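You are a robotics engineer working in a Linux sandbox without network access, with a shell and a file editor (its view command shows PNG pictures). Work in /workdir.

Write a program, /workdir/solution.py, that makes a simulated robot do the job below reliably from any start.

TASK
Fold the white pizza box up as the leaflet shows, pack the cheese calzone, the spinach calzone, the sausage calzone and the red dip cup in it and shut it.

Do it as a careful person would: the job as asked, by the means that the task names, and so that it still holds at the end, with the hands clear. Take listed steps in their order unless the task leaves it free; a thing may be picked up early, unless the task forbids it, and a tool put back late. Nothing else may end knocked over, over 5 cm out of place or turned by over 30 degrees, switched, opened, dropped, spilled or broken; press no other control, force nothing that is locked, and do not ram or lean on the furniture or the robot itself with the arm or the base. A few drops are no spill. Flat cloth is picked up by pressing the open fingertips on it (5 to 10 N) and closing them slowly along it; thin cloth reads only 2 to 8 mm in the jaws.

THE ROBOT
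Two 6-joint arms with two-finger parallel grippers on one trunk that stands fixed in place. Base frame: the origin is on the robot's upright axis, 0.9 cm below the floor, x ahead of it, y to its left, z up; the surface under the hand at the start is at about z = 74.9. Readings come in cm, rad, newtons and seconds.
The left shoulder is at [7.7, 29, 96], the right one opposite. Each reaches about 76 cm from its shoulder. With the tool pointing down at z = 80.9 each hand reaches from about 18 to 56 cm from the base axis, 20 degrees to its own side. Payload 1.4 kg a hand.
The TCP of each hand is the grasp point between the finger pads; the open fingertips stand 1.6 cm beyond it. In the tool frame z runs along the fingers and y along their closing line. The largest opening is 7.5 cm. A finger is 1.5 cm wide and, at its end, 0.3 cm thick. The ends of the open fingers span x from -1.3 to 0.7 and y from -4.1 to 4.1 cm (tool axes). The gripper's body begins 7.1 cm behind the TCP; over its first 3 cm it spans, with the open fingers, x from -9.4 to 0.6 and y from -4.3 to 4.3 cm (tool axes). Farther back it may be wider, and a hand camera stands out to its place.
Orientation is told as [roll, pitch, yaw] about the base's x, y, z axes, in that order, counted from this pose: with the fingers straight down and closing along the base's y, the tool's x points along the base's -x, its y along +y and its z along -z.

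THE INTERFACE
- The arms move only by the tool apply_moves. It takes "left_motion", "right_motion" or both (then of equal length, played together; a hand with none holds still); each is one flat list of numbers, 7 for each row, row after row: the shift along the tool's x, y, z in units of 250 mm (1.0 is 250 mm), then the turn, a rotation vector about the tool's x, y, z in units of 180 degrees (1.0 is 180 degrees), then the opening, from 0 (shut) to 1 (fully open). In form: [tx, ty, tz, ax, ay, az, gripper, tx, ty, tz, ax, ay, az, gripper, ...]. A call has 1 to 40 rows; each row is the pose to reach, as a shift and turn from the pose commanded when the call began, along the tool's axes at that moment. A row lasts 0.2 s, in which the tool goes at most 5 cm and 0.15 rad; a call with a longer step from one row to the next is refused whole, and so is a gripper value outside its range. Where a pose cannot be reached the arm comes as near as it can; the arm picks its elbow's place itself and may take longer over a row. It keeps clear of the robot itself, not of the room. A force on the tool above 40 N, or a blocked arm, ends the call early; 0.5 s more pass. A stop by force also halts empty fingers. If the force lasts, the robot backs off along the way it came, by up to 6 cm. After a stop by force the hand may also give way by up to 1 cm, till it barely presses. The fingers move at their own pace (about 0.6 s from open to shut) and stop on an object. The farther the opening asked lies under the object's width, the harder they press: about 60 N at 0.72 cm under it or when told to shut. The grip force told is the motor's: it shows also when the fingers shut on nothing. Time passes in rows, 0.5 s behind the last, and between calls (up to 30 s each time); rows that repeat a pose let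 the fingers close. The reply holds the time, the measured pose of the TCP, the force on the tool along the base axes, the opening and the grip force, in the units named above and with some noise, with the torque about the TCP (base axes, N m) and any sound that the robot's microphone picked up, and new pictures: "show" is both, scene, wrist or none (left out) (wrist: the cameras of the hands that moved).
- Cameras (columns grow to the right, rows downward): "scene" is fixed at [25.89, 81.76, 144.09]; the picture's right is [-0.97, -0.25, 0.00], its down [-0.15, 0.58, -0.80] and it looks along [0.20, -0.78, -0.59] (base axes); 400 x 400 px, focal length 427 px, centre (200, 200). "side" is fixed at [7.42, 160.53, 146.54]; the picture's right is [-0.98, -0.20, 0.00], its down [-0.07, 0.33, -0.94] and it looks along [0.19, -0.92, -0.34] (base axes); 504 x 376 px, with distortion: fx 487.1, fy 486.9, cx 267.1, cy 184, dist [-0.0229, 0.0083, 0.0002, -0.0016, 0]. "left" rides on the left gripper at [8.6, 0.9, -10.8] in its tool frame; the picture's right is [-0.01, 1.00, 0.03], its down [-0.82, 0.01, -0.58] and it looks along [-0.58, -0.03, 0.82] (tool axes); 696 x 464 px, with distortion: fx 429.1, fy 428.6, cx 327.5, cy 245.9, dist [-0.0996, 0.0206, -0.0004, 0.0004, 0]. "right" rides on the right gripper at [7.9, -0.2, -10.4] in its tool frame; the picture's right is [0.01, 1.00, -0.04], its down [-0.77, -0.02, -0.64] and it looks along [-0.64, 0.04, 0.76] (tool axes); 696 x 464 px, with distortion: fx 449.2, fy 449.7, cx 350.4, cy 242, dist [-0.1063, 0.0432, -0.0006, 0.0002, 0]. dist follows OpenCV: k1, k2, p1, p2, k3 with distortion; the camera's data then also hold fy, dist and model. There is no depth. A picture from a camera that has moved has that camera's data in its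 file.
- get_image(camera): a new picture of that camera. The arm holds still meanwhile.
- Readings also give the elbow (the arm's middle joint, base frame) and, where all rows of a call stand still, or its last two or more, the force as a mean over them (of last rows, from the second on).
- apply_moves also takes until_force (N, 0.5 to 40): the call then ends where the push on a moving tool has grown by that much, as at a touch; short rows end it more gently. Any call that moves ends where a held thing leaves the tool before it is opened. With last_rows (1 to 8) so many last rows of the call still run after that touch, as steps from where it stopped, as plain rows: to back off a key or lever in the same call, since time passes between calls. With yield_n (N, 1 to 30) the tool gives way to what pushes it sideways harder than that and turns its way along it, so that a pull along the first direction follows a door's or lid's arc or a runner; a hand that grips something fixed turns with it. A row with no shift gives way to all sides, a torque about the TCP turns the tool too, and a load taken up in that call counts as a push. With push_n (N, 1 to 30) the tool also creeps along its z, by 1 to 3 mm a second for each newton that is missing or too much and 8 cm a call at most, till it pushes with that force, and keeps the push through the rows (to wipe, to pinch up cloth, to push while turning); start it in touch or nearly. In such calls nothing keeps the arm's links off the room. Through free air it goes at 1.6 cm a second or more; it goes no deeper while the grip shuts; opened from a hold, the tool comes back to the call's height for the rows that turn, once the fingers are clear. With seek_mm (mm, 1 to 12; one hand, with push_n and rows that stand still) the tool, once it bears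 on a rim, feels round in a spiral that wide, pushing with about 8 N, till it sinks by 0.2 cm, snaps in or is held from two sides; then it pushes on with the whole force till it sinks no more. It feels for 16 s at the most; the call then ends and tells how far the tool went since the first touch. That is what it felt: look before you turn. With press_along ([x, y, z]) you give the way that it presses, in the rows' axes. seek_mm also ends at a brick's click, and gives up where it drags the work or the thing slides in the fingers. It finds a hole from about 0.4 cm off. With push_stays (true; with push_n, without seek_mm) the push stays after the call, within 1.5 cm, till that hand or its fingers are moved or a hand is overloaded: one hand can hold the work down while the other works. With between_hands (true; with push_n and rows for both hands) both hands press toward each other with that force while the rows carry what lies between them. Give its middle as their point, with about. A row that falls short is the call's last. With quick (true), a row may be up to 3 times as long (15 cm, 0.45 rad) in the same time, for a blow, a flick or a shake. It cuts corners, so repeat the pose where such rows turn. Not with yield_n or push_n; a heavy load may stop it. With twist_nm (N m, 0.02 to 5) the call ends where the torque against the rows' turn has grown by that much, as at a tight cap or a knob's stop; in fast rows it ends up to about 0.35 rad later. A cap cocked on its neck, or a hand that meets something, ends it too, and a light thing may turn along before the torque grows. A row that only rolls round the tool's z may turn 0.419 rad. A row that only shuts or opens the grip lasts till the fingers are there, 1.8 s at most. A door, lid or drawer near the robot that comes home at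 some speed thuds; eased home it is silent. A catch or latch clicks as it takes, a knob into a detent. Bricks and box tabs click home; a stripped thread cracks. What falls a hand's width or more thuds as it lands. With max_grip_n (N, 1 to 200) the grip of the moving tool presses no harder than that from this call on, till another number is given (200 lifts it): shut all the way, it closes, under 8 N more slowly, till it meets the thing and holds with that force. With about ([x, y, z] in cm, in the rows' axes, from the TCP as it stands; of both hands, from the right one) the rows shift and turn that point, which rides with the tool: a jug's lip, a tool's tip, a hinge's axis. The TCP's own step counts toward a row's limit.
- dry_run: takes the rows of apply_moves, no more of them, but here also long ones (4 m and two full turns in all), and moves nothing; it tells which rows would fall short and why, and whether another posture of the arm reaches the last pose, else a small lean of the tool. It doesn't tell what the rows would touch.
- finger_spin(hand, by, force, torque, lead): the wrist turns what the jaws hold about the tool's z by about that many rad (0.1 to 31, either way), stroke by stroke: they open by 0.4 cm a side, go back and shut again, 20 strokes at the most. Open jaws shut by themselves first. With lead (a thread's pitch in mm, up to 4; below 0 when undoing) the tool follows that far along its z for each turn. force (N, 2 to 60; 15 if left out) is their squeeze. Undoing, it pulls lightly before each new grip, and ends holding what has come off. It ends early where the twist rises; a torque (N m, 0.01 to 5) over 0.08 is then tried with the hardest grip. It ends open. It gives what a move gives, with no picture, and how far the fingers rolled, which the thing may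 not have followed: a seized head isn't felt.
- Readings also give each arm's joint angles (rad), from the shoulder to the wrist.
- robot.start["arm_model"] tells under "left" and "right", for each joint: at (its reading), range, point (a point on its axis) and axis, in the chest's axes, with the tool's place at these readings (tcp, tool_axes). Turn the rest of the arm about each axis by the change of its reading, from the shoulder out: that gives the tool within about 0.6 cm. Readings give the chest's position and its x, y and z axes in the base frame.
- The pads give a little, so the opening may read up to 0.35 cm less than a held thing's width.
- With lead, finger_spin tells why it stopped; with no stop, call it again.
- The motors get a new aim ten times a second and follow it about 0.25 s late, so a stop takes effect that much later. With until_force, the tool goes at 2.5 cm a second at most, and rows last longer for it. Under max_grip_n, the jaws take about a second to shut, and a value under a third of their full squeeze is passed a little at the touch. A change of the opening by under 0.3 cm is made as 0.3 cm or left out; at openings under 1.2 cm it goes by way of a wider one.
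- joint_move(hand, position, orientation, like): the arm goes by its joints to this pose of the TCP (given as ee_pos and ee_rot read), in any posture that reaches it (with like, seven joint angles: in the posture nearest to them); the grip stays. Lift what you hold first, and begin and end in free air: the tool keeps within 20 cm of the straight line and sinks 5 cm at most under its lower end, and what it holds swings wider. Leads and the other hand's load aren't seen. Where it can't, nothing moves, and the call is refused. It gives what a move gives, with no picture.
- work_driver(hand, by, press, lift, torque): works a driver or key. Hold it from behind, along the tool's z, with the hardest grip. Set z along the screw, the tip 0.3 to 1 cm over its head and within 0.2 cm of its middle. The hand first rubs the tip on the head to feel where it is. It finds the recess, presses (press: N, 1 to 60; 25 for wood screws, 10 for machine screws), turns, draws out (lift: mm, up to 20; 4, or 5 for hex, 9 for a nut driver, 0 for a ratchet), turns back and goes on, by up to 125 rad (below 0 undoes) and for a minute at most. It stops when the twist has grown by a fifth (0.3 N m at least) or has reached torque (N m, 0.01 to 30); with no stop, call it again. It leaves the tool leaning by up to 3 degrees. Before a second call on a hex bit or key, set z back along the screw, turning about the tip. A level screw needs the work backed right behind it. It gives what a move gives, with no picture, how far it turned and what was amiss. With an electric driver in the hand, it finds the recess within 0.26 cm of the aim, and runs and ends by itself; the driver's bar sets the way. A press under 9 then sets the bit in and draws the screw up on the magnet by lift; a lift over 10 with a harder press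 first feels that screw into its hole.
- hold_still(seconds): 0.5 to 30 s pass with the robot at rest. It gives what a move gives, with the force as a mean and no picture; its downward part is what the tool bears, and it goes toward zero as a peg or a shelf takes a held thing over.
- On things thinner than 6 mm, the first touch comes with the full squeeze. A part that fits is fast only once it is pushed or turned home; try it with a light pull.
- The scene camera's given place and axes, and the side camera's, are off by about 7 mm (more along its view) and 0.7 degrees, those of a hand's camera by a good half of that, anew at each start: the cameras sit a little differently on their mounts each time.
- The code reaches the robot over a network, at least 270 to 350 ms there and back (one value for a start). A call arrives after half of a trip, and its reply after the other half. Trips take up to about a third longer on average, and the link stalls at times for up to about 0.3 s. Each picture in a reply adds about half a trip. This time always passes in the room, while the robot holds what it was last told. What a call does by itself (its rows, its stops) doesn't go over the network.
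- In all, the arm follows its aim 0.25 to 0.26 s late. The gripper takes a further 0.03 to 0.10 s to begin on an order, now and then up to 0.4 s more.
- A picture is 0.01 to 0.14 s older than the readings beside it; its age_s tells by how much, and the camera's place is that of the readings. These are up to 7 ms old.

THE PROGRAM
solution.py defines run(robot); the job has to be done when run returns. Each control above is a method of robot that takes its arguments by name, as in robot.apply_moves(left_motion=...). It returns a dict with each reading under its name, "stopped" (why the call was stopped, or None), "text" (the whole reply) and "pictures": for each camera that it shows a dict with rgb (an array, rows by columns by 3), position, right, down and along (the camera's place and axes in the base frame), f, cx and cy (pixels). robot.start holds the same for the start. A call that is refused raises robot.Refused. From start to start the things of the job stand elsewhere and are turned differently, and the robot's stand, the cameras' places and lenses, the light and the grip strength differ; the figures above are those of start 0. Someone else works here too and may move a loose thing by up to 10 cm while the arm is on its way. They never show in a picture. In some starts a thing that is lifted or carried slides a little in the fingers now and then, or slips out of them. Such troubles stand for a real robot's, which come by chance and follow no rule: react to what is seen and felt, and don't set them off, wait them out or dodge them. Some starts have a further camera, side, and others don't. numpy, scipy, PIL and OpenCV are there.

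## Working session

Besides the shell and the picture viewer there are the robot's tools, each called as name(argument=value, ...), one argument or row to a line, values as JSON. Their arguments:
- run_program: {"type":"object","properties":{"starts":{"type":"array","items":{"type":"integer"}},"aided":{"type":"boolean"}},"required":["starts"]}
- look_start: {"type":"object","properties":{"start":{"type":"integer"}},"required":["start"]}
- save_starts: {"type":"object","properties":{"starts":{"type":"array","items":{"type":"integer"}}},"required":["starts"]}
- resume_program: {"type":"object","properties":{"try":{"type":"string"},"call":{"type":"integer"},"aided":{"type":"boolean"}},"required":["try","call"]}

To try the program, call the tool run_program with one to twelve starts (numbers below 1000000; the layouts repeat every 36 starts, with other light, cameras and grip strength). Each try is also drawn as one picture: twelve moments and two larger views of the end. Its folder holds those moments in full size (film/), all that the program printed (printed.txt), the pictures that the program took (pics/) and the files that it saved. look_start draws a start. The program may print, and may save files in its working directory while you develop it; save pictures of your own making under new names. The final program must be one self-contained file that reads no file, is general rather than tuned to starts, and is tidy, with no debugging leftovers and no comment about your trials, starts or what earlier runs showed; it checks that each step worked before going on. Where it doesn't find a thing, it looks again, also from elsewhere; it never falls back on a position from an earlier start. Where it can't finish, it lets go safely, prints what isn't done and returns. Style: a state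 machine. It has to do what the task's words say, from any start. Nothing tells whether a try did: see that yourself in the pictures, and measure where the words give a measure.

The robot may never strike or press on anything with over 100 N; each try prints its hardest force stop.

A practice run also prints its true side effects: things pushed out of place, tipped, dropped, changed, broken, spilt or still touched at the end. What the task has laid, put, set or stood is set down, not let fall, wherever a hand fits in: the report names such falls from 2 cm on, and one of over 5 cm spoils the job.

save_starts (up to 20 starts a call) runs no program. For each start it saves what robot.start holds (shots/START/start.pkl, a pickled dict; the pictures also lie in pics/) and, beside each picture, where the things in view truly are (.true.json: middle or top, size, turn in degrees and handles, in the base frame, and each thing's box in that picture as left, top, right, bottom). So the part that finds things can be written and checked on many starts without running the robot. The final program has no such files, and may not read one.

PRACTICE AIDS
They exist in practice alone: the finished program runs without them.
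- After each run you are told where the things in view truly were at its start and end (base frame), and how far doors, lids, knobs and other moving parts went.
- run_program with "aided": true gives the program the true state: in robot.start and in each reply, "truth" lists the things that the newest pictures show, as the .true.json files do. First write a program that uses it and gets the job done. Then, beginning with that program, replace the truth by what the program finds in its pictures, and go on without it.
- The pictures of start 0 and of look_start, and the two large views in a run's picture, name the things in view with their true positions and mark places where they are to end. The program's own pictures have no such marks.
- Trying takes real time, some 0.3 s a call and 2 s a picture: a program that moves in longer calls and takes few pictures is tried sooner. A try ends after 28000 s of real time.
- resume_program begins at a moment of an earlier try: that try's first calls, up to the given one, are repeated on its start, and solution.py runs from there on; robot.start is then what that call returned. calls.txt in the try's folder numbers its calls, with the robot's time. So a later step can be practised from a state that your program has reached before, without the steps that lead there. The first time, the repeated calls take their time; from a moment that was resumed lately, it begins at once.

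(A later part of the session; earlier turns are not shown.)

```bash
cd /workdir && cat dev/job.py dev/dev.py
```

```text
def view(cell, arm, point, distance, unlike=()):
    """A picture of a point from about this far, from as steeply above as the arm can; unlike those from other poses."""
    mount = cell.mounts[arm.name]
    sight = unit(mount[:3, :3] @ (0, -0.22, 1))

    def cost(*stance):
        R = STANCES[stance]
        return 0.6 * np.arccos(-R[2] @ sight) + sum(max(0, np.sum(R * T[:3, :3]) - 1) / 4 for T in unlike)

    def poses(*stance):
        R = STANCES[stance]
        return [inv(cell.B) @ frame(R, point - R @ (mount[:3, 3] + distance * sight))]

    choice = Ways(STANCES, cost, poses, 7.5, margin=2).best(cell, arm)
    if choice:
        arm.go(cell.B @ choice.poses[0], 7.5, show="wrist")
    return cell.fresh if choice else []


def overview(cell, point, distance, count=1):
    """Pictures of a point by both hands in turn."""
    shots = []
    for arm in cell.arms.values():
        cell.park(arm.other)
        for _ in range(count):
            shots += view(cell, arm, point, distance, [s.read for s in shots if s.camera == arm.name])
    return shots


def look_round(cell, aside=0.0):
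    """Pictures of all of the table that the hands can reach."""
    shots = []
    for arm in cell.arms.values():
        cell.park(arm.other)
        for x, y, distance in ((32, 12, 45), (66, 4, 55), (58, 42, 48), (36, 52, 45)):
            shots += view(cell, arm, np.array([x + aside / 2, (y + aside) * SIDE[arm.name], cell.table]), distance)
        cell.park(arm)
    return shots + [cell.snap("scene")]


def calibrate(cell, arm, shots):
    """Learns the errors of an arm, its camera and its fingers from views of the blank with the hand turned all ways."""
    shots = [s for s in shots if s.camera == arm.name]
    cell.park(arm.other)
    for k, (height, turns) in enumerate(((15, (0, 180)), (11, (90, 270)), (12, (45, 135, 225, 315)),
                                         (5, (0, 180)), (5, (90, 270)))):
        choice = Ways(itertools.product((0, 15), turns, (-8, 12, 20) if k < 3 else (0, 5)),
                      lambda tilt, turn, y: 0.01 * tilt + 0.01 * abs(y - 3),
                      lambda tilt, turn, y: [placed(rot(Y * -tilt * DEG) @ rz(turn * DEG) @ DOWN, np.array([0, y, height]))],
                      7.5).best(cell, arm)
        if choice:
            arm.go(cell.B @ choice.poses[0], 7.5, show="wrist")
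            shots += cell.fresh
            cell.confirm_box()
        offset = tool_offset(shots) if k >= 2 else None
        if offset is not None:
            arm.offset = offset
            return


def release(cell, arm):
    """Sets down or lets go what the hand holds and lifts it clear."""
    if len(arm.burden) and arm.width > 3:
        arm.nudge(-Z * (lowest(moved(arm.pose(), arm.burden)) - cell.table - CARD), 0.8, loose=True)
    arm.burden = arm.burden[:0]
    arm.bear((0, 0, 0), rows=1)
    arm.jaws(min(7.5, arm.width + 1.5 * (arm.width > 0.08)), max_grip_n=200, loose=True)
    height = lowest(arm.spheres()) - cell.table
    if height < 9:
        arm.rise(10 - height)
    arm.resync()


def easiest(steps):
    """The step that is done best where the box lies, and its plan."""
    return max(((step, step.plan(step.cell.B)) for step in steps), key=lambda pair: pair[1].score, default=(None, NO_PLAN))


class State(enum.Enum):
    SURVEY = "find the box"
    SIDES = "fold the sides up"
    EARS = "fold the ears in"
    FRONT = "roll the front wall over the ears"
    FLAPS = "fold the lid's wings and flap"
    PACK = "pack the food"
    SHUT = "shut the lid"
    CHECK = "check the shut box"
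    FIND_FOOD = "look for the food"
    RECOVER = "let go and look again"
    GIVE_UP = "give up"
    DONE = "done"


class Job:
    """The state machine. A visit to a state does one piece of what the measured box still lacks."""

    STAGES = list(State)[:8]
    VISITS = {State.SURVEY: 4, State.SIDES: 28, State.EARS: 28, State.FRONT: 10, State.FLAPS: 32, State.PACK: 28,
              State.SHUT: 16, State.CHECK: 5, State.FIND_FOOD: 12, State.RECOVER: 40, State.GIVE_UP: 1}
    # How far each panel is bent so that it springs back to about upright, and the least angle that will do.
    BENDS = {"side": (149, 73), "front ear": (138, 66), "back ear": (165, 84), "wing": (170, 80), "flap": (153, 68)}

    def __init__(self, robot):
        self.cell = Cell(robot)
        self.first = self.cell.fresh
        self.state = self.stage = State.SURVEY
        self.visits = collections.Counter()
        self.step, self.trouble = None, "it did not work in several tries"

    def run(self):
        while self.state is not State.DONE:
            self.state = self.visit(self.state)

    def visit(self, state):
        self.visits[state] += 1
        if state in self.STAGES:
            self.stage, self.step = state, None
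        if self.visits[state] > self.VISITS[state]:
            return State.GIVE_UP
        try:
            return getattr(self, state.name.lower())()
        except (Fault, self.cell.robot.Refused) as fault:
            self.trouble = str(fault)
            return State.RECOVER

    def survey(self):
        cell = self.cell
        shots = look_round(cell, 4 * (self.visits[State.SURVEY] - 1))
        middle = sorted(shots[:-1], key=lambda s: abs(s.on_level(s.size / 2, cell.table)[0, 1]))[:4]
        cell.find_box(shots[-1:] + middle + self.first, 26, 180)
        blank = [(T, low - 0.8, high + 0.8) for T, low, high in box_blocks(cell.B, cell.ang).values()]
        shots, self.first = self.first + shots, []
        for arm in (None, *cell.arms.values()):
            if arm:
                calibrate(cell, arm, shots)
            for shot in shots:
                cell.box.place(shot)
            *cell.edges, foot = find_edges([Map(shot, cell.table, blank) for shot in shots], cell.B[:2, 3])
            cell.leaflet = (above(foot, cell.table), (0, -22, 0), (20, 22, 27))
        cell.watch(shots)
        return State.SIDES

    def find_food(self):
        self.cell.watch(look_round(self.cell, (0, 7, -7)[self.visits[State.FIND_FOOD] % 3]))
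        return self.stage

    def lacking(self, *kinds):
        """The next step for each panel of these kinds that does not stand yet."""
        cell, steps = self.cell, []
        for name in PANELS:
            kind = name.rstrip("+-")
            if kind not in kinds:
                continue
            bend = Ear if "ear" in kind else Sweep
            (top, least), tries = self.BENDS[kind], min(len(cell.tried[bend.__name__, name]), 3)
            if cell.ang[name] < 8 and bend is Sweep:
                steps.append(Pinch(cell, name))
            elif cell.ang[name] < least - 5 * max(tries - 1, 0):
                steps.append(bend(cell, name, min(top + 4 * tries, 172)))
        return steps

    def advance(self, steps):
        """Does the easiest of the steps, or the next thing that brings the box to a place where it can be done."""
        cell = self.cell
        if cell.food_missing():
            return State.FIND_FOOD
        step, plan = easiest(steps)
        station, blockers = best_station(cell, step, plan)
        if blockers:
            return self.carry([Carry(cell, blockers[0], aside_targets(cell, blockers[0], station))])
        if station is not cell.B:
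            step, plan = easiest([Move(cell, wall, station) for wall in handles(cell)])
            if not plan.work:
                step, plan = easiest([Drag(cell, station)])
            if not plan.work:
                raise Fault("the box cannot be moved")
        self.step = step
        step.perform(plan)
        return self.stage

    def carry(self, carries):
        self.step = max(carries, key=lambda carry: carry.score)
        if not self.step.choice:
            raise Fault(f"a {self.step.food.kind} is out of reach")
        self.step.perform()
        return self.stage

    def sides(self):
        steps = self.lacking("side")
        return self.advance(steps) if steps else State.EARS

    def ears(self):
        # The inner wall's edge is lifted first: afterwards the ears would be in the hand's way.
        flat = self.cell.ang["inner"] + self.cell.ang["rim"] < 8
        steps = [Pinch(self.cell, "inner")] if flat else self.lacking("front ear", "back ear")
        return self.advance(steps) if steps else State.FRONT

    def front(self):
        return State.FLAPS if "front" in handles(self.cell) else self.advance([Roll(self.cell)])

    def flaps(self):
        steps = self.lacking("wing") or self.lacking("flap")
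        return self.advance(steps) if steps else State.PACK

    def pack(self):
        cell = self.cell
        if cell.food_missing():
            return State.FIND_FOOD
        loose = [food for food in cell.food if not packed(cell, food)]
        if not loose:
            return State.SHUT
        carries = [Carry(cell, food, slot_targets(cell, food)) for food in loose]
        if max(carry.score for carry in carries) < 0.3:
            on_lid = [f for f in loose if np.linalg.norm(f.place - apply(cell.B, (0, 23, 0))[:2]) < 8]
            carries += [Carry(cell, food, [(cost + 0.3, T) for cost, T in lid_targets()]) for food in loose if not on_lid]
        return self.carry(carries)

    def shut(self):
        cell = self.cell
        if cell.ang["lid"] > 84:
            return State.CHECK
        return self.advance([ShutLid(cell) if lid_slope(cell) > 10 else LiftLid(cell)])

    def check(self):
        cell = self.cell
        cell.box.loosen(1, 2)
        ShutLid(cell).review(overview(cell, apply(cell.B, (0, -8, 5)), 36))
        cell.park(*cell.arms.values())
        return State.DONE if cell.ang["lid"] > 84 else State.SHUT

    def recover(self):
        cell = self.cell
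        for arm in cell.arms.values():
            release(cell, arm)
        if self.stage is not State.SURVEY:
            shots = overview(cell, apply(cell.B, (0, 5, 0)), 44)
            cell.park(*cell.arms.values())
            shots.insert(0, cell.snap("scene"))
            cell.find_box(shots, 15, 45)
            if self.step:
                self.step.review(shots)
            if self.stage not in (State.SHUT, State.CHECK):
                cell.watch(shots)
        return self.stage

    def give_up(self):
        for arm in self.cell.arms.values():
            try:
                release(self.cell, arm)
                self.cell.park(arm)
            except (Fault, self.cell.robot.Refused) as fault:
                print(f"The {arm.name} hand could not be drawn clear: {fault}")
        left = ", ".join(stage.value for stage in self.STAGES[self.STAGES.index(self.stage):])
        print(f"Not done: {left}. Last trouble: {self.trouble}.")
        return State.DONE


def run(robot):
    Job(robot).run()
# ---- development only ----
import pickle as _pk, time as _time, sys as _sys, base64 as _b64, zlib as _zl
TRUE = {'right side': 'side+', 'left side': 'side-', 'front wall': 'front', 'wall top': 'rim', 'inner wall': 'inner', 'back wall': 'back', 'lid': 'lid', 'lid flap': 'flap',
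        'right lid wing': 'wing+', 'left lid wing': 'wing-', 'right front ear': 'front ear+', 'left front ear': 'front ear-', 'right back ear': 'back ear+', 'left back ear': 'back ear-'}
MOCK = False; ECHO = False; STOP = globals().get('STOP'); BLOB = globals().get('BLOB'); MAXFAULT = globals().get('MAXFAULT', 6)
def short(n): return n.replace('front ear', 'fe').replace('back ear', 'be').replace('side', 's').replace('wing', 'w')
def fmt(k): return ','.join(f'{v:g}' for v in k)


class Logged:
    def __init__(s, robot):
        s._r = robot; s.start = robot.start; s.Refused = robot.Refused; s.log = []; s.n = 0; s.lines = []; s.tru = dict.fromkeys(PANELS, 0.0); s.food = {}; s.b = None; s.peak = {}
        s._add('start', {}, robot.start)
    def _add(s, name, kw, o):
        d = {k: v for k, v in o.items() if k not in ('pictures',)}; d['pictures'] = {}
        for c, p in (o.get('pictures') or {}).items():
            if not MOCK: p = dict(p); p['png'] = cv2.imencode('.png', p.pop('rgb')[:, :, ::-1])[1]; d['pictures'][c] = p
        f = _sys._getframe(2); names = []
        while f and f.f_code.co_name != 'visit': names.append(f.f_code.co_name); f = f.f_back
        s.log.append(dict(n=s.n, call=name, kw=kw, out=d, tag='<'.join(n for n in names if n not in ('call', 'send', 'advance', 'perform', 'g', 'wrapped'))[:60]))
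        T = {t['name']: t for t in o.get('truth', [])}
        for k, v in TRUE.items():
            if 'white pizza box ' + k in T: s.tru[v] = T['white pizza box ' + k]['now']; s.peak[v] = max(s.peak.get(v, 0), s.tru[v])
        s.food.update({n: t for n, t in T.items() if 'calzone' in n or 'dip cup' in n}); s.b = T.get('white pizza box', s.b)
        if o.get('heard'): s.say('  heard', o['heard'])
    def say(s, *a):
        s.lines.append(f'[{s.n}] ' + ' '.join(map(str, a)))
        if ECHO: print(s.lines[-1], flush=True)
    def __getattr__(s, name):
        f = getattr(s._r, name)
        def g(**kw):
            o = f(**kw); s.n += 1; s._add(name, kw, o); return o
        return g


def patch(cls, name):
    def deco(g):
        f = getattr(cls, name)
        def wrapped(*a, **k): return g(f, *a, **k)
        setattr(cls, name, wrapped)
    return deco


def who(c): return f'{c.arm.name[0]}({fmt(c.key)})' if c else ''


@patch(Step, 'perform')
def g(f, s, plan):
    R.peak = {}; R.notes = []; n0 = R.n
    try: f(s, plan)
    finally:
        c = s.cell; names = family('front') + ['side+', 'side-', 'front ear+', 'front ear-'] if isinstance(s, Roll) else family('back') + ['back ear+', 'back ear-'] if s.name == 'back' else [s.name] + [PANELS[s.name][0]] * ('ear' in s.name or s.name == 'inner')
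        R.say(f'{n0}', type(s).__name__, short(s.name), who(plan.work), who(plan.help), f'v{plan.score:.2f}', *R.notes, f'^{R.peak.get(s.name, 0):.0f}', *[f'{short(n)}={R.tru[n]:.0f}({c.ang[n]:.0f})' for n in names],
              f'| {c.B[0, 3]:.1f} {c.B[1, 3]:.1f} {yaw_of(c.B) / DEG % 360:.0f}', *([f"e{R.b['centre'][0] - c.B[0, 3]:.1f},{R.b['centre'][1] - c.B[1, 3]:.1f},{wrap(R.b['yaw'] * DEG - yaw_of(c.B)) / DEG:.0f}"] if R.b and not MOCK else []))


@patch(Fold, 'swing')
def g(f, s, *a, **k):
    n = R.n; r = f(s, *a, **k); R.notes.append(f'sw{r:.0f}/{R.n - n}'); return r


@patch(Carry, 'pick')
def g(f, s, arm, grasp):
    r = f(s, arm, grasp); R.notes.append(f'w{arm.width} d{(r - grasp)[:3, 3].round(1)}'); return r


@patch(Carry, 'perform')
def g(f, s):
    R.notes = []; n0 = R.n; p = s.food.place
    try: f(s)
    finally:
        T = s.targets[s.choice.key[-1]][1]; t = min(R.food.values(), key=lambda t: np.linalg.norm(s.food.place - t['centre'][:2]), default=None)
        R.say(n0, 'Carry', s.food.kind, p.round(), who(s.choice), f'v{s.score:.2f} to {T[:2, 3].round(1)}{yaw_of(T) / DEG:.0f}', *R.notes, 'seen', apply(inv(s.cell.B), np.r_[s.food.place, 0])[:2].round(1), f'{s.food.doubt:.1f}',
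              *(['true', apply(inv(level(*R.b['centre'][:2], R.b['yaw'], R.b['centre'][2])), t['centre']).round(1), t['tilt']] if t and not MOCK else []))


@patch(Belief, 'study')
def g(f, s, shot):
    r = f(s, shot)
    if r[1] < 0 and s is J.cell.box: R.say('  disagrees', shot.camera, round(r[0]))
    return r


def dumps(j):
    c = j.cell; d = {k: v for k, v in c.__dict__.items() if k not in ('robot', 'arms', 'box', 'fresh', 'food', 'tried')}
    K = {k: v for k, v in c.box.__dict__.items() if k != 'errors'}; K['P'] = np.linalg.cholesky(K['P'] + 1e-9 * np.eye(len(K['P']))).astype(np.float32)
    return _zl.compress(_pk.dumps(({n: {k: v for k, v in a.__dict__.items() if k not in ('cell', 'chain', 'err')} for n, a in c.arms.items()}, {n: e.weights for n, e in c.box.errors.items()}, K, d,
                                   [f.__dict__ for f in c.food], {k: v for k, v in c.tried.items() if isinstance(k, tuple)}, j.state.name, j.stage.name, R.n)))


def loads(j, blob):
    c = j.cell; A, E, K, d, F, tried, state, stage, R.n = _pk.loads(_zl.decompress(blob)); c.__dict__.update(d); L = K['P'].astype(float); K['P'] = L @ L.T; c.box.__dict__.update(K)
    for n in A: c.arms[n].__dict__.update(A[n])
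    for n in E: c.box.errors[n].weights = E[n]
    c.food = [Food.__new__(Food) for _ in F]
    for f, v in zip(c.food, F): f.__dict__.update(v)
    c.tried.update(tried); j.state, j.stage, j.first = State[state], State[stage], []


@patch(Job, 'visit')
def g(f, j, state):
    if not MOCK: R.log[-1]['state'] = dumps(j)
    if state.name == STOP or j.visits[State.RECOVER] >= MAXFAULT: return State.DONE
    t = _time.process_time(); nxt = f(j, state); c = j.cell
    if nxt is State.RECOVER: R.say('FAULT', state.name, j.trouble[:110])
    elif state in (State.SURVEY, State.RECOVER, State.FIND_FOOD, State.CHECK):
        R.say(state.name, f'{c.B[:3, 3].round(1)} {yaw_of(c.B) / DEG % 360:.0f}', R.b and (R.b['centre'], R.b['yaw']), f'inland {c.edges and c.inland(c.B[:3, 3]).round(1)}', *[f'{x.kind[:2]}{x.place.round()}' for x in c.food],
              *([a.offset[:3, 3].round(1) for a in c.arms.values()] if state is State.SURVEY else [f'{short(n)}={R.tru[n]:.0f}({a:.0f})' for n, a in c.ang.items() if abs(a - R.tru[n]) > 8 or state is State.CHECK and n in ('lid', 'back')] * (not MOCK)))
    if _time.process_time() - t > 25: R.say('  slow', round(_time.process_time() - t))
    return nxt


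def run(robot):
    import traceback
    global R, J
    R = Logged(robot); t = _time.process_time(); J = None
    try:
        J = Job(R)
        if BLOB: loads(J, _b64.b64decode(BLOB))
        globals().get('main', Job.run)(J)
    except Exception:
        R.say('ERROR', *[l + '\n' for l in traceback.format_exc().split('\n') if l.strip(' ~^')][-9:])
    R.say('END', J and J.stage.name, 'faults', J and J.visits[State.RECOVER], 'cpu', round(_time.process_time() - t))
    if not MOCK: _pk.dump(R.log, open('log.pkl', 'wb')); open('notes.txt', 'w').write('\n'.join(R.lines) + '\n'); print(R.lines[-1])
```

```bash
cd /workdir && ./ln 072 "" 190; ls runs | tail -8; cat tools/lg.py
```

```text
== 072_start18
[19] SURVEY [38.8 17.  74.7] 179 ([39.9, 17.2, 74.6], 179.0) inland 17.7 ca[41. 54.] ca[53. 50.] ca[ 34. -44.] cu[ 28. -30.] [ 0.8 -0.  -0.6] [-0.1 -0.5  0.1]
[34] 19 Pinch s- l(0,1,0,46)  v0.98 ^14 s-=14(14) | 40.2 17.0 182 e0.9,-0.1,0
[43] 34 Pinch s+ l(30,-1,0,46)  v0.85 ^0 s+=-0(0) | 40.2 17.3 182 e0.9,-0.4,0
[43] FAULT SIDES left arm: the arm would meet the robot's body
[55] RECOVER [40.7 16.9 74.9] 182 ([41.8, 16.9, 74.6], -178.0) inland 19.5 ca[53. 50.] ca[41. 54.] ca[ 34. -44.] cu[ 28. -30.]
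[74] 55 Sweep s- l(-20,1,0,-3,-5) r(6,0,42,45,270) v0.77 sw145/8 ^136 s-=70(70) | 41.5 17.9 182 e0.7,-0.8,-1
[91] 74 Sweep s- l(-10,-1,3,-10,0) r(6,-4,30,45,315) v0.84 sw152/4 ^136 s-=77(76) | 41.4 18.1 181 e0.9,-0.5,-0
[105] 91 Pinch s+ r(-40,1,3,46)  v0.72 ^10 s+=10(11) | 40.9 17.3 180 e1.1,-0.3,-0
[123] 105 Sweep s+ l(10,-1,0,-10,-10) r(0,4,42,90,225) v0.62 sw147/8 ^140 s+=73(73) | 40.9 17.2 180 e1.2,-0.2,-0
[136] 123 Pinch inner l(0,1,2.5,46)  v0.96 ^29 inner=9(12) rim=3(0) | 40.7 17.3 181 e1.4,-0.2,-1
[144] 136 Ear fe- l(0,0,270) r(6,26,0,0,135) v0.93 ^0 fe-=-1(0) s-=76(76) | 41.2 17.1 180 e0.9,0.0,-0
[144] FAULT EARS left arm: stopped in row 2 (left hand): the force on the tool passed its limit at 40 N (the readings are from 
[158] RECOVER [40.8 17.2 74.9] 180 ([42.1, 17.1, 74.6], -180.0) inland 19.7 ca[53. 50.] ca[41. 54.] ca[ 34. -44.] cu[ 28. -30.]
[173] 158 Ear be+ l(0,0,90) r(-6,26,15,90,225) v0.93 sw162/6 ^161 be+=84(85) s+=68(71) | 40.7 17.1 180 e1.4,-0.0,-0
[191] 173 Ear fe+ l(0,0,270) r(-6,26,0,0,180) v0.92 sw139/6 ^138 fe+=71(70) s+=70(70) | 40.9 17.4 180 e1.2,-0.3,-0
[209] 191 Ear fe- l(15,315,225) r(0,26,0,0,225) v0.88 sw145/7 ^148 fe-=77(77) s-=69(71) | 41.1 17.4 181 e1.0,-0.3,-1
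[216] 209 Move s+ l(0,-1,0,1)  v1.00 ^88 s+=73(72) | 38.9 15.1 177 e1.2,-0.2,0
[235] 216 Ear be- r(15,45,135) l(0,26,42,315,135) v0.79 sw171/8 ^172 be-=97(99) s-=61(60) | 39.3 14.7 177 e0.9,-0.1,-0
[284]   disagrees left -5
[285] 235 Roll front l(0,1,5) r(0,18,42,90,270) v0.59 sw94/7 sw187/8 sw265/3 ^18 front=4(76) rim=8(28) inner=64(88) s+=68(74) s-=61(60) fe+=71(71) fe-=50(74) | 37.7 14.8 178 e-3.1,0.4,13
[287]   disagrees right -15
[288] 285 Roll front l(-10,1,5) r(0,18,42,90,270) v0.59 ^0 front=4(76) rim=8(28) inner=64(88) s+=68(74) s-=69(60) fe+=71(71) fe-=50(74) | 37.7 14.8 178 e-3.1,0.4,13
[288] FAULT FRONT the box has moved
[301] RECOVER [33.4 15.4 74.8] 191 ([34.6, 15.2, 74.6], -169.0) inland 12.2 ca[53. 50.] ca[41. 54.] ca[ 34. -44.] cu[ 28. -30.] fe-=60(72)
[307] 301 Move s- l(0,1,0,1)  v1.00 ^89 s-=77(73) | 35.4 14.9 177 e1.4,0.1,1
[341] 307 Roll front l(0,1,3.5) r(0,18,42,90,270) v0.70 sw187/7 sw265/3 ^14 front=3(15) rim=7(10) inner=65(60) s+=61(67) s-=77(76) fe+=56(72) fe-=79(73) | 34.6 15.5 182 e0.5,0.1,0
[373]   disagrees left -4
[374] 341 Roll front l(10,1,3.5) r(0,18,42,90,270) v0.71 sw187/6 sw265/3 ^7 front=3(60) rim=7(25) inner=70(85) s+=61(63) s-=61(76) fe+=56(72) fe-=56(74) | 32.9 15.1 185 e0.7,0.7,2
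[381] 374 Move s- l(-10,1,3,1)  v0.83 ^88 s-=77(74) | 37.1 14.8 185 e1.4,-0.0,0
[414]   disagrees right 27
[415] 381 Roll front l(10,1,3.5) r(0,18,42,90,270) v0.39 sw187/6 sw265/3 ^7 front=3(49) rim=8(12) inner=77(72) s+=60(62) s-=77(75) fe+=53(72) fe-=59(73) | 36.7 15.2 186 e1.1,-0.3,0
[423] 415 Move s+ r(-20,1,0,1)  v0.90 ^88 s+=73(63) | 39.0 16.3 181 e0.3,-1.1,4
[446] 423 Roll front l(-10,1,5) r(0,18,42,90,270) v0.22 sw175/5 sw265/3 ^6 front=4(48) rim=8(12) inner=80(71) s+=71(63) s-=76(77) fe+=35(72) fe-=57(74) | 38.5 16.1 181 e0.9,-0.7,4
[446] FAULT FRONT left arm: stopped in row 3 (left hand): the arm was blocked; the commanded pose is now the measured one
[460] RECOVER [38.2 15.5 74.7] 185 ([39.4, 15.4, 74.6], -175.0) inland 17.0 ca[53. 50.] ca[41. 54.] ca[ 34. -44.] cu[ 28. -30.] front=4(17) rim=8(17) inner=80(67) fe+=53(74) fe-=60(74)
[488] 460 Roll front l(10,1,5) r(0,18,42,90,270) v0.24 sw187/6 sw265/3 ^9 front=4(17) rim=8(17) inner=81(67) s+=78(71) s-=77(75) fe+=91(74) fe-=76(74) | 37.9 15.5 185 e-0.2,0.9,5
[488] FAULT FRONT left arm: stopped in row 6 (left hand): the force on the tool passed its limit at 40 N (the readings are from 
[502] RECOVER [36.5 16.4 74.7] 190 ([37.7, 16.4, 74.6], -170.0) inland 15.3 ca[53. 50.] ca[41. 54.] ca[ 34. -44.] cu[ 28. -30.] front=4(12) rim=8(18) inner=81(71)
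[508] END FRONT faults 5 cpu 44
== 072_start22
[18] SURVEY [41.8 22.1 73.8] 183 ([41.6, 22.0, 73.5], -177.0) inland 18.6 ca[27. 53.] ca[55. 53.] ca[ 31. -36.] cu[ 33. -17.] [ 0.   0.4 -0.3] [ 0.  -0.3 -0.4]
[33] 18 Pinch s- l(-10,-1,0,46)  v0.95 ^13 s-=13(14) | 41.5 22.3 185 e-0.0,-0.2,-1
[52] 33 Sweep s- l(-10,-1,0,-3,15) r(6,0,42,45,270) v0.82 sw155/8 ^135 s-=72(72) | 42.0 22.4 185 e-0.4,-0.2,-1
[66] 52 Sweep s- l(-20,-1,0,-10,0) r(6,0,30,45,135) v0.86 sw151/3 ^135 s-=76(76) | 42.2 23.0 184 e-0.4,-0.4,-0
[78] 66 Pinch s+ l(0,-1,0,36)  v0.74 ^10 s+=10(10) | 41.8 22.7 184 e-0.2,-0.3,-1
[90] 78 Sweep s+ r(-40,1,0,-10,-10) l(-6,0,15,135,270) v0.69 ^38 s+=38(10) | 41.8 22.7 184 e-0.2,-0.3,0
[90] FAULT SIDES right arm: the arm would meet the other arm
[104] RECOVER [44.4 22.7 73.9] 183 ([44.3, 22.5, 73.5], -178.0) inland 21.2 ca[55. 53.] ca[27. 53.] ca[ 31. -36.] cu[ 33. -17.]
[122] 104 Sweep s+ r(-30,1,3,-20,-20) l(-6,0,0,0,270) v0.68 sw149/8 ^140 s+=107(17) | 44.4 22.7 182 e-0.0,-0.2,-0
[122] FAULT SIDES right arm: the arm would meet the other arm
[136] RECOVER [47.1 22.6 73.9] 183 ([47.1, 22.4, 73.5], -178.0) inland 24.0 ca[55. 53.] ca[27. 53.] ca[ 31. -36.] cu[ 33. -17.] s+=73(52)
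[152] 136 Sweep s+ l(20,1,3,-20,-20) r(6,4,42,90,180) v0.75 sw128/7 ^118 s+=73(27) | 47.1 22.7 182 e0.2,0.0,-0
[172] 152 Sweep s+ l(10,1,0,-20,-20) r(6,4,42,90,180) v0.62 sw134/9 ^124 s+=73(72) | 47.5 22.8 181 e0.1,-0.1,1
[186] 172 Pinch inner l(0,1,2.5,46)  v0.96 ^36 inner=13(13) rim=1(0) | 47.8 22.6 182 e-0.2,-0.2,-0
[202] 186 Ear fe+ l(0,0,270) r(6,26,15,45,180) v0.93 sw142/6 ^142 fe+=73(72) s+=70(71) | 47.6 22.8 182 e-0.0,-0.4,0
[221] 202 Ear be+ l(0,0,90) r(0,26,30,90,225) v0.88 sw164/7 ^167 be+=86(87) s+=67(70) | 47.5 22.5 182 e0.1,-0.1,-0
[236] 221 Carry cup [ 33. -17.] r(20,0,0,0,0,1) v0.96 to [11.1 61.1]118 w5.27 d[-0.2 -0.1 -0.2] seen [11.6 61.3] 0.2 true [11.2 61.5  1.2] 0
[243] 236 Move s+ l(0,-1,0,1)  v1.00 ^88 s+=73(74) | 41.1 15.3 177 e-0.1,-0.3,-0
[260] 243 Ear fe- l(15,315,225) r(0,26,0,0,225) v0.87 sw136/6 ^135 fe-=70(70) s-=69(71) | 41.6 15.4 177 e-0.6,-0.4,-0
[267] 260 Move s- l(-10,1,0,1)  v0.95 ^89 s-=76(73) | 37.9 15.4 177 e-0.3,-0.2,-1
[285] 267 Ear be- r(15,45,135) l(0,-8,15,0,180) v0.83 sw172/7 ^169 be-=88(90) s-=70(71) | 37.9 15.1 177 e-0.3,0.1,-1
[335] 285 Roll front l(0,1,5) r(0,18,42,90,270) v0.73 sw89/6 sw175/11 sw186/6 ^96 front=91(0) rim=12(1) inner=77(39) s+=78(73) s-=70(70) fe+=92(73) fe-=92(68) | 37.9 15.5 177 e-4.2,-0.0,11
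[335] FAULT FRONT left arm: the pose is out of its range
[336] FAULT RECOVER left arm: joint 4 at its end (1 is at the shoulder)
[350] RECOVER [33.8 15.6 73.8] 189 ([33.7, 15.5, 73.5], -172.0) inland 10.2 ca[55. 53.] ca[27. 53.] ca[ 31. -36.] cu[ 39. -39.] front=53(43) inner=48(64)
[356] 350 Move s- l(0,1,-3,1)  v0.88 ^89 s-=76(73) | 34.9 15.4 178 e-0.2,-0.2,-1
[398] 356 Roll front l(10,1,3.5) r(0,18,42,90,270) v0.79 sw175/9 sw196/7 ^94 front=54(15) rim=5(10) inner=72(60) s+=81(74) s-=76(78) fe+=76(78) fe-=89(76) | 33.0 14.7 179 e-1.1,1.3,6
[403]   disagrees left 24
[445] 398 Roll front l(10,1,3.5) r(0,18,42,90,270) v0.53 sw175/11 sw199/7 ^93 front=54(44) rim=5(16) inner=72(74) s+=83(73) s-=76(76) fe+=76(78) fe-=91(76) | 29.9 16.9 192 e-0.4,-0.0,1
[453] 445 Move s- l(10,1,3,1)  v0.77 ^90 s-=76(77) | 37.8 18.0 178 e-0.6,-0.2,-1
[490] 453 Roll front l(-10,1,5) r(0,18,42,90,270) v0.58 sw176/7 sw192/7 ^94 front=87(40) rim=8(15) inner=92(73) s+=80(72) s-=76(76) fe+=92(78) fe-=89(76) | 37.7 18.5 178 e-2.7,1.0,7
[490] FAULT FRONT left arm: the pose is out of its range
[491] FAULT RECOVER left arm: joint 4 at its end (1 is at the shoulder)
[492] FAULT RECOVER left arm: joint 4 at its end (1 is at the shoulder)
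[492] END FRONT faults 6 cpu 32
== 072_start26
[16] SURVEY [46.8  8.1 73.9] 205 ([46.6, 8.0, 74.0], -155.0) inland 20.7 ca[53. 42.] ca[39. 39.] ca[ 74. -36.] cu[ 38. -38.] [-0.3 -0.2 -0. ] [-0.4  0.3  0.4]
[27] 16 Pinch s+ l(20,-1,0,46)  v0.90 ^2 s+=2(1) | 46.1 8.2 206 e-0.2,-0.2,-0
[39] 27 Pinch s+ l(10,-1,-6,46)  v0.77 ^47 s+=18(19) | 45.9 8.2 206 e-0.1,-0.2,-0
[62] 39 Sweep s+ r(-20,-1,3,-20,-20) l(-6,4,42,315,180) v0.82 sw140/12 ^119 s+=68(40) | 45.9 8.4 206 e0.8,-0.4,-0
[67]   disagrees right 12
[68]   disagrees right 15
[80] 62 Sweep s+ r(-30,-1,0,-10,-10) l(-6,0,15,315,135) v0.82 sw155/4 ^143 s+=79(33) | 47.0 8.2 206 e-0.3,-0.2,0
[98] 80 Sweep s+ r(0,1,-6,-20,-20) l(-6,-8,30,225,225) v0.74 sw161/6 ^159 s+=91(81) | 46.4 8.2 205 e0.3,-0.2,1
[100]   disagrees left 51
[106] 98 Move s+ l(0,-1,0,1)  v1.00 ^91 s+=89(81) | 40.9 9.6 178 e-0.3,-0.2,-0
[117] 106 Pinch s- l(-40,1,-6,46)  v0.58 ^0 s-=0(2) | 40.6 10.2 180 e-0.3,-0.7,0
[131] 117 Pinch s- l(-30,1,-3,46)  v0.49 ^1 s-=0(2) | 40.8 10.3 181 e-0.3,-0.6,-1
[138] 131 Move s+ r(-10,1,0,1)  v0.86 ^90 s+=90(87) | 35.7 8.5 177 e-0.2,-0.2,-0
[152] 138 Pinch s- l(-10,1,0,46)  v0.82 ^4 s-=4(6) | 36.2 8.9 178 e-0.1,-0.5,-1
[165] 152 Pinch s- r(40,-1,-3,46)  v0.72 ^4 s-=4(4) | 35.8 8.1 178 e-0.0,-0.2,-1
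[179] 165 Pinch s- l(0,1,6,46)  v0.72 ^16 s-=16(16) | 35.3 8.4 178 e0.0,-0.4,-0
[189] 179 Sweep s- r(40,-1,0,-3,-5) l(6,0,15,270,225) v0.70 ^28 s-=28(16) | 35.4 8.2 178 e-0.1,-0.4,-0
[189] FAULT SIDES right arm: the arm would meet the other arm
[190] FAULT RECOVER left arm: the arm would meet the other arm
[191] FAULT RECOVER left arm: the arm would meet the other arm
[192] FAULT RECOVER left arm: the arm would meet the other arm
[193] FAULT RECOVER left arm: the arm would meet the other arm
[194] FAULT RECOVER left arm: the arm would meet the other arm
[195] FAULT RECOVER left arm: the arm would meet the other arm
[195] END SIDES faults 6 cpu 15
070_start11
070_start25
070_start37
070_start65
071_start17
072_start18
072_start22
072_start26
"""python3 tools/lg.py RUN a b [panel or thing ...]: hand in the (believed at step start) box frame, true box shift"""
import pickle,glob,sys,numpy as np,zlib
for m in 'head kin cam box solid see'.split(): exec(open(f'/workdir/dev/{m}.py').read())
TRUE=eval(open('/workdir/dev/dev.py').read().split('TRUE = ')[1].split('}')[0]+'}')
d=glob.glob(f'/workdir/runs/{sys.argv[1]}*')[0]; L=pickle.load(open(d+'/log.pkl','rb')); tru={}; b=None
ch={h:Chain(h,pickle.load(open('/workdir/shots/18/start.pkl','rb'))['arm_model'][h]) for h in SIDE}; er={h:Errors(ch[h]) for h in SIDE}; st=None
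f=lambda v,n=1:','.join(f'{x:.{n}f}' for x in v)
for e in L:
    o=e['out']
    for t in o.get('truth',[]):
        n=t['name'].replace('white pizza box ','')
        if n=='white pizza box': b=level(*t['centre'][:2],t['yaw'],t['centre'][2]); tilt=t['tilt']
        else: tru[TRUE.get(n,n.split()[0])]=t
    if st and int(sys.argv[2])<=e['n']<=int(sys.argv[3]):
        A,E,K=pickle.loads(zlib.decompress(st))[:3]
        for h in [k[:-7] for k in e['kw'] if 'motion' in k]:
            er[h].weights=E[h]; T=inv(K['B'])@er[h].true(pose_of(o[h+'_ee_pos'],o[h+'_ee_rot']))@A[h]['offset']; M=inv(b0)@b
            print(e['n'],h[0],'<'.join(e['tag'].split('<')[:2])[:18],f(apply(T,TIP)),'F',f(K['B'][:3,:3].T@o[h+'_contact_force'],0),f"w{o[h+'_grip_width']} g{o[h+'_gripper_force']:.0f}",'box',f(M[:2,3]),f'{yaw_of(M)/DEG:.0f}',f't{tilt}'*(tilt>0),
                  *['-' if n not in tru else f"{tru[n]['now']:.0f}" if 'now' in tru[n] else f(apply(inv(b),tru[n]['centre']))+f"/{tru[n]['yaw']:.0f}/{tru[n]['tilt']}" for n in sys.argv[4:]],(o['stopped'] or '')[:70])
    if 'state' in e: st=e['state']; b0=b
```

```bash
cd /workdir && python3 tools/lg.py 072_start18 235 285 front rim inner side+ side-; cat tmp/v.py
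```

```text
235 l line<rise 0.3,26.6,6.9 F 1,-1,-3 w0.0 g38 box -0.1,0.3 -0  0 3 9 73 61 
236 l go<park 13.5,-28.9,20.6 F 3,3,-2 w7.5 g0 box 0.0,0.0 -0  0 3 9 73 61 
237 r go<approach 0.3,17.9,5.3 F 0,0,2 w0.0 g38 box 0.0,0.0 -0  0 3 9 73 61 
238 r line<press -0.2,17.5,0.3 F 1,0,8 w0.0 g38 box -0.2,-0.3 1  0 3 9 73 61 
239 r bear<press 0.6,17.8,-0.6 F 1,3,26 w0.0 g38 box -0.2,-0.3 1  0 3 9 73 61 
240 l go<approach 6.2,-22.9,4.5 F 3,2,1 w0.0 g38 box -0.2,-0.3 1  0 3 9 73 61 
241 l line<crease_inner 6.1,-23.3,2.0 F 3,3,2 w0.0 g38 box -0.2,-0.3 1  0 3 9 73 61 
242 l line<touch_down 6.0,-23.4,0.1 F 3,2,7 w0.0 g39 box -0.2,-0.3 1  0 3 9 73 61 
243 l bear<touch_down 6.0,-23.5,0.1 F 3,4,4 w0.0 g38 box -0.2,-0.3 1  0 3 9 73 61 
244 l line<nudge 6.0,-22.1,0.4 F -2,-11,0 w0.0 g38 box -0.2,-0.3 1  -0 3 9 73 61 
245 l through<swing 5.9,-21.8,1.7 F -2,-8,0 w0.0 g38 box -0.2,-0.3 1  -0 9 16 73 61 
246 l through<swing 5.7,-21.3,3.1 F -4,-7,0 w0.0 g38 box -0.2,-0.3 1  3 14 22 73 61 
247 l through<swing 5.8,-20.7,4.0 F -3,-9,-0 w0.0 g38 box -0.2,-0.3 1  5 16 26 73 61 
248 l through<swing 5.8,-20.3,4.3 F -3,-8,-0 w0.0 g38 box -0.2,-0.3 1  5 18 28 73 61 
249 l through<swing 5.8,-19.6,4.7 F -2,-7,1 w0.0 g38 box -0.2,-0.3 1  5 21 36 73 61 
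250 l through<swing 5.7,-17.9,4.9 F -3,-5,2 w0.0 g38 box -0.2,-0.3 1  -0 21 60 73 61 
251 l through<swing 5.7,-16.9,4.9 F -1,-4,3 w0.0 g38 box -0.2,-0.3 1  0 21 70 73 61 
252 l line<crease_inner 6.2,-23.1,6.9 F 4,4,1 w0.0 g38 box -0.2,-0.3 1  0 8 34 73 61 
253 l line<raise_wall 5.8,-22.2,2.8 F -0,-1,2 w0.0 g38 box -0.2,-0.3 1  0 8 34 73 61 
254 l settle<raise_wall 6.0,-22.0,2.8 F 1,1,1 w0.0 g38 box -0.2,-0.3 1  0 8 34 73 61 
255 l line<raise_wall 6.1,-19.7,2.8 F -3,-4,-1 w0.0 g38 box -0.2,-0.3 1  1 11 42 73 61 
256 l through<swing 5.8,-18.6,4.2 F -3,-4,-2 w0.0 g38 box -0.2,-0.3 1 t1 5 12 47 73 61 
257 l through<swing 5.8,-17.8,4.9 F -3,-7,-2 w0.0 g38 box -0.2,-0.3 1 t2 8 15 54 73 61 
258 l through<swing 5.8,-16.9,5.8 F -4,-9,-1 w0.0 g38 box -0.2,-0.3 1 t3 12 18 63 73 61 
259 l through<swing 5.8,-15.6,6.4 F -4,-6,-1 w1.29 g0 box -0.2,-0.3 1  18 21 76 73 61 
260 l through<swing 5.8,-14.2,6.7 F -4,-4,-1 w2.81 g0 box -0.2,-0.3 1 t1 15 17 88 73 61 
261 l through<swing 5.8,-12.7,6.8 F -4,-5,0 w4.55 g1 box -0.2,-0.3 1  14 18 89 73 61 
262 l through<swing 5.8,-11.5,6.1 F -4,-4,0 w5.2 g1 box -0.2,-0.3 1  13 19 102 73 61 
263 l through<swing 5.9,-12.1,4.7 F -1,-2,7 w5.17 g0 box -0.2,-0.3 1  -0 19 109 73 61 
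264 l through<roll_over 5.9,-11.4,4.7 F -4,-5,-1 w3.54 g2 box -0.2,-0.3 1  11 19 119 72 61 
265 l through<roll_over 6.3,-10.2,6.3 F 3,2,2 w3.52 g0 box -0.2,-0.3 1  6 8 64 72 61 
266 l through<swing 7.0,-11.3,4.2 F -3,-2,-2 w3.52 g0 box -0.2,-0.3 1  6 8 64 72 61 
267 l through<swing 7.1,-10.5,2.5 F 2,-1,1 w2.71 g0 box -0.2,-0.3 1  6 8 64 72 61 
268 l through<swing 6.6,-10.9,2.4 F 4,-0,3 w1.52 g0 box -0.2,-0.3 1  6 8 64 72 61 
269 l line<roll_over 6.3,-10.7,2.7 F 0,-1,-2 w1.22 g0 box -0.2,-0.3 1  6 8 64 72 61 
270 l line<roll_over 6.0,-10.6,3.1 F 5,0,2 w1.22 g0 box -0.2,-0.3 1  6 8 64 72 61 
271 l jaws<press_home 6.0,-10.6,3.1 F 4,-0,2 w0.25 g9 box -0.2,-0.3 1  6 8 64 72 61 
272 l bear<press_home 6.3,-10.7,2.5 F -7,-2,19 w0.25 g8 box -0.2,-0.3 1  6 8 64 74 61 
273 l line<nudge 11.7,-10.1,0.6 F -10,1,5 w0.39 g9 box 3.6,-0.7 9  1 8 64 91 61 
274 l line<nudge 11.1,-10.0,1.3 F 12,-0,20 w0.32 g6 box 3.6,-0.7 9  1 8 64 81 61 
275 l line<nudge 10.6,-10.1,2.2 F 11,1,20 w0.3 g5 box 3.5,-0.7 9  1 8 64 73 61 
276 l line<nudge 12.8,-9.8,2.5 F -15,-0,18 w0.37 g8 box 4.6,-0.6 12  1 8 64 71 61 
277 l line<nudge 14.3,-9.4,2.5 F -10,-0,12 w0.39 g9 box 5.7,-0.3 14  1 8 64 71 61 
278 l line<nudge 13.1,-9.3,3.2 F 9,-2,19 w0.28 g3 box 5.6,-0.3 14  2 8 64 68 61 
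279 l bear<press_home 13.1,-9.2,3.9 F 2,1,3 w0.0 g39 box 5.6,-0.3 14  2 8 64 68 61 stopped in row 4 (left hand): the held thing left the tool; the comman
280 r resume<bear -0.8,17.0,-0.4 F 2,1,21 w0.0 g38 box 5.6,-0.3 14  2 8 64 68 61 
281 l bear<press_home 13.1,-9.3,3.8 F -1,-0,3 w0.0 g41 box 5.6,-0.3 14  2 8 64 68 61 
282 l jaws<work 13.1,-9.2,3.8 F -2,1,3 w5.04 g0 box 5.6,-0.3 14  0 8 64 68 61 
283 l line<rise 16.6,-9.9,10.9 F -4,1,-2 w5.04 g0 box 5.6,-0.3 14  4 8 64 68 61 
285 r line<rise -0.6,17.0,6.5 F -0,0,-3 w0.0 g38 box 5.6,-0.3 14  4 8 64 68 61 
import sys; sys.path.insert(0,'/workdir/tools')
from util import *; from mont import mont
d=glob.glob(f'/workdir/runs/{sys.argv[1]}*')[0]; L=loadlog(d); cam=sys.argv[2]; ns=[int(a) for a in sys.argv[5:]]
ims=[];lab=[]
for e in L:
    if e['n'] in ns or (len(ns)==2 and ns[0]<=e['n']<=ns[1]):
        for c,p in e['out']['pictures'].items():
            if c[0] in cam: ims.append(p['rgb'][:,:,::-1].copy()); lab.append(f"{e['n']} {c}")
mont(ims,'/workdir/tmp/a.png',int(sys.argv[3]),float(sys.argv[4]),lab)
```

```bash
cd /workdir && python3 tools/lg.py 072_start22 285 335 front rim inner side+ side-; ls runs/072_start22 runs/072_start22/film
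```

```text
285 l line<rise -0.4,-8.0,7.2 F 1,-0,-2 w0.0 g40 box 0.0,0.0 -0  0 1 13 73 70 
286 l go<park 12.4,-28.3,21.9 F -0,-1,-3 w7.5 g0 box 0.0,0.0 -0  0 1 13 73 70 
287 r go<approach -0.3,17.3,6.6 F -3,-4,-2 w0.0 g40 box 0.0,0.0 -0  0 1 13 73 70 
288 r line<press -0.4,17.1,0.2 F 0,1,4 w0.0 g40 box -0.1,-0.2 -0  0 1 13 73 70 
289 r bear<press -0.1,17.4,-0.2 F 2,3,26 w0.0 g40 box -0.1,-0.2 -0  0 1 13 73 70 
290 l go<approach 5.6,-23.0,5.0 F 4,1,1 w0.0 g42 box -0.1,-0.2 -0  0 1 13 73 70 
291 l line<crease_inner 5.6,-23.1,2.2 F 4,2,2 w0.0 g42 box -0.1,-0.2 -0  0 1 13 73 70 
292 l line<touch_down 5.4,-23.2,0.3 F 5,0,6 w0.0 g42 box -0.1,-0.2 -0  0 1 13 73 70 
293 l bear<touch_down 5.4,-23.2,0.2 F 3,1,6 w0.0 g42 box -0.1,-0.2 -0  0 1 13 73 70 
294 l line<nudge 5.1,-22.1,0.4 F -1,-12,2 w0.0 g42 box -0.1,-0.2 -0  -0 1 13 73 70 
295 l through<swing 5.2,-21.6,2.1 F -3,-8,0 w0.0 g41 box -0.1,-0.2 -0  -0 9 24 73 70 
296 l through<swing 5.1,-21.2,3.5 F -4,-6,-1 w0.0 g42 box -0.1,-0.2 -0  5 11 28 73 70 
297 l through<swing 5.1,-20.3,4.3 F -4,-7,-0 w0.0 g42 box -0.1,-0.2 -0  6 14 34 73 70 
298 l through<swing 5.1,-19.7,4.7 F -3,-8,2 w0.0 g42 box -0.1,-0.2 -0  6 16 39 73 70 
299 l through<swing 5.1,-18.5,5.0 F -3,-5,2 w0.0 g42 box -0.1,-0.2 -0  4 17 55 73 70 
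300 l through<swing 5.0,-17.5,4.8 F -3,-4,1 w0.0 g42 box -0.1,-0.2 -0  2 17 70 73 70 
301 l line<crease_inner 5.7,-23.1,7.3 F 4,5,0 w0.0 g43 box -0.1,-0.2 -0  0 5 34 73 70 
302 l line<raise_wall 5.2,-23.5,1.8 F -0,-0,3 w0.0 g42 box -0.1,-0.2 -0  0 5 34 73 70 
303 l settle<raise_wall 5.8,-23.2,1.7 F -0,0,2 w0.0 g42 box -0.1,-0.2 -0  0 5 34 73 70 
304 l line<raise_wall 5.8,-20.5,1.5 F -3,-3,-3 w0.0 g42 box -0.1,-0.2 -0  0 6 35 73 70 
305 l through<swing 5.8,-19.2,3.3 F -3,-4,-2 w0.0 g43 box -0.1,-0.2 -0 t1 4 8 45 73 70 
306 l through<swing 5.7,-18.3,4.6 F -3,-5,-2 w0.0 g42 box -0.1,-0.2 -0 t3 6 9 48 73 70 
307 l through<swing 5.5,-17.7,5.5 F -3,-7,-1 w0.0 g42 box -0.1,-0.1 -0 t6 7 10 49 73 70 
308 l through<swing 5.5,-17.0,6.1 F -3,-7,-1 w0.0 g42 box -0.1,-0.1 -0 t6 12 12 56 73 70 
309 l through<swing 5.5,-15.8,6.3 F -3,-7,0 w1.27 g0 box -0.1,-0.2 -0 t2 40 13 55 73 70 
310 l through<swing 5.5,-14.2,6.9 F -4,-5,0 w2.63 g0 box -0.1,-0.2 -0 t1 61 11 51 73 70 
311 l through<swing 5.6,-12.3,6.8 F -4,-5,-1 w4.48 g0 box -0.1,-0.2 -0  82 10 47 73 70 
312 l through<swing 5.6,-10.8,6.3 F -5,-3,2 w5.08 g0 box -0.1,-0.2 -0  95 10 47 70 70 
313 l through<swing 5.6,-10.9,5.9 F -1,-1,10 w5.41 g2 box -0.1,-0.2 -0  96 10 53 71 70 
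314 l through<swing 5.6,-11.1,5.8 F -1,-0,12 w5.42 g2 box -0.1,-0.2 1  96 10 55 71 70 
315 l through<swing 5.6,-11.0,5.7 F -1,1,11 w5.42 g3 box -0.1,-0.2 1  96 11 56 72 70 
316 l through<roll_over 5.6,-9.9,6.0 F -4,-2,6 w3.55 g1 box -0.1,-0.2 1  96 12 60 73 70 
317 l through<roll_over 5.6,-10.7,6.6 F 4,0,2 w3.53 g0 box -0.1,-0.2 1  91 9 44 73 70 
318 l through<swing 5.5,-10.3,6.2 F -4,-2,8 w3.58 g1 box -0.1,-0.2 1  93 10 56 74 70 
319 l through<swing 5.6,-10.2,6.2 F -3,-3,13 w3.56 g1 box -0.1,-0.2 1  93 11 58 74 70 
320 l through<swing 5.6,-10.2,6.1 F -3,-3,13 w3.58 g2 box -0.1,-0.2 1  94 12 61 75 70 
321 l through<swing 5.6,-10.1,5.9 F -4,-2,14 w3.58 g2 box -0.1,-0.2 1  94 13 64 76 70 
322 l through<swing 5.6,-10.1,5.8 F -4,-1,14 w3.58 g2 box -0.1,-0.2 1  94 13 67 76 70 
323 l through<swing 5.6,-10.0,5.7 F -4,0,15 w3.34 g3 box -0.1,-0.2 1  94 13 71 77 70 
324 l line<roll_over 5.6,-9.9,6.0 F 2,-1,29 w1.46 g13 box -0.1,-0.2 1  93 14 74 78 70 
325 l line<roll_over 5.3,-10.0,6.5 F -3,1,16 w1.34 g6 box -0.1,-0.2 1  93 14 75 79 70 
326 l jaws<press_home 5.3,-10.0,6.6 F -3,1,16 w1.34 g6 box -0.1,-0.2 1  93 14 75 79 70 
327 l bear<press_home 8.2,-9.9,6.7 F -2,0,15 w0.0 g42 box 1.7,-0.5 6  89 14 76 78 70 
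328 l line<nudge 10.4,-9.8,6.9 F -14,0,21 w0.0 g42 box 2.8,-0.2 9  86 15 79 78 70 
329 l line<nudge 9.7,-10.0,7.7 F 8,1,21 w0.0 g42 box 2.8,-0.2 9  86 15 80 78 70 
330 l line<nudge 9.4,-10.0,8.6 F 18,1,25 w0.0 g41 box 2.8,-0.2 9  86 15 80 78 70 
331 l line<nudge 10.8,-10.0,8.3 F -12,1,21 w0.0 g42 box 3.3,-0.2 10  85 15 81 78 70 
332 l line<nudge 12.0,-9.9,7.7 F -13,-1,20 w0.0 g42 box 3.9,-0.0 12  84 15 82 78 70 
333 l line<nudge 11.2,-10.0,8.5 F 9,0,18 w0.0 g42 box 3.9,-0.0 12  84 15 82 78 70 
334 l bear<press_home 11.3,-10.0,9.0 F 2,-0,4 w0.0 g42 box 3.9,-0.0 12  84 14 82 78 70 
335 l jaws<work 11.4,-10.0,9.1 F 2,0,2 w4.99 g0 box 3.9,-0.0 12  91 12 77 78 70 
runs/072_start22:
calls.txt
film
film.png
log.pkl
notes.txt
pics
printed.txt
solution.py

runs/072_start22/film:
00_0s.png
01_50s.png
02_103s.png
03_156s.png
04_224s.png
05_353s.png
06_489s.png
07_714s.png
08_840s.png
09_925s.png
10_1087s.png
11_1233s.png
```

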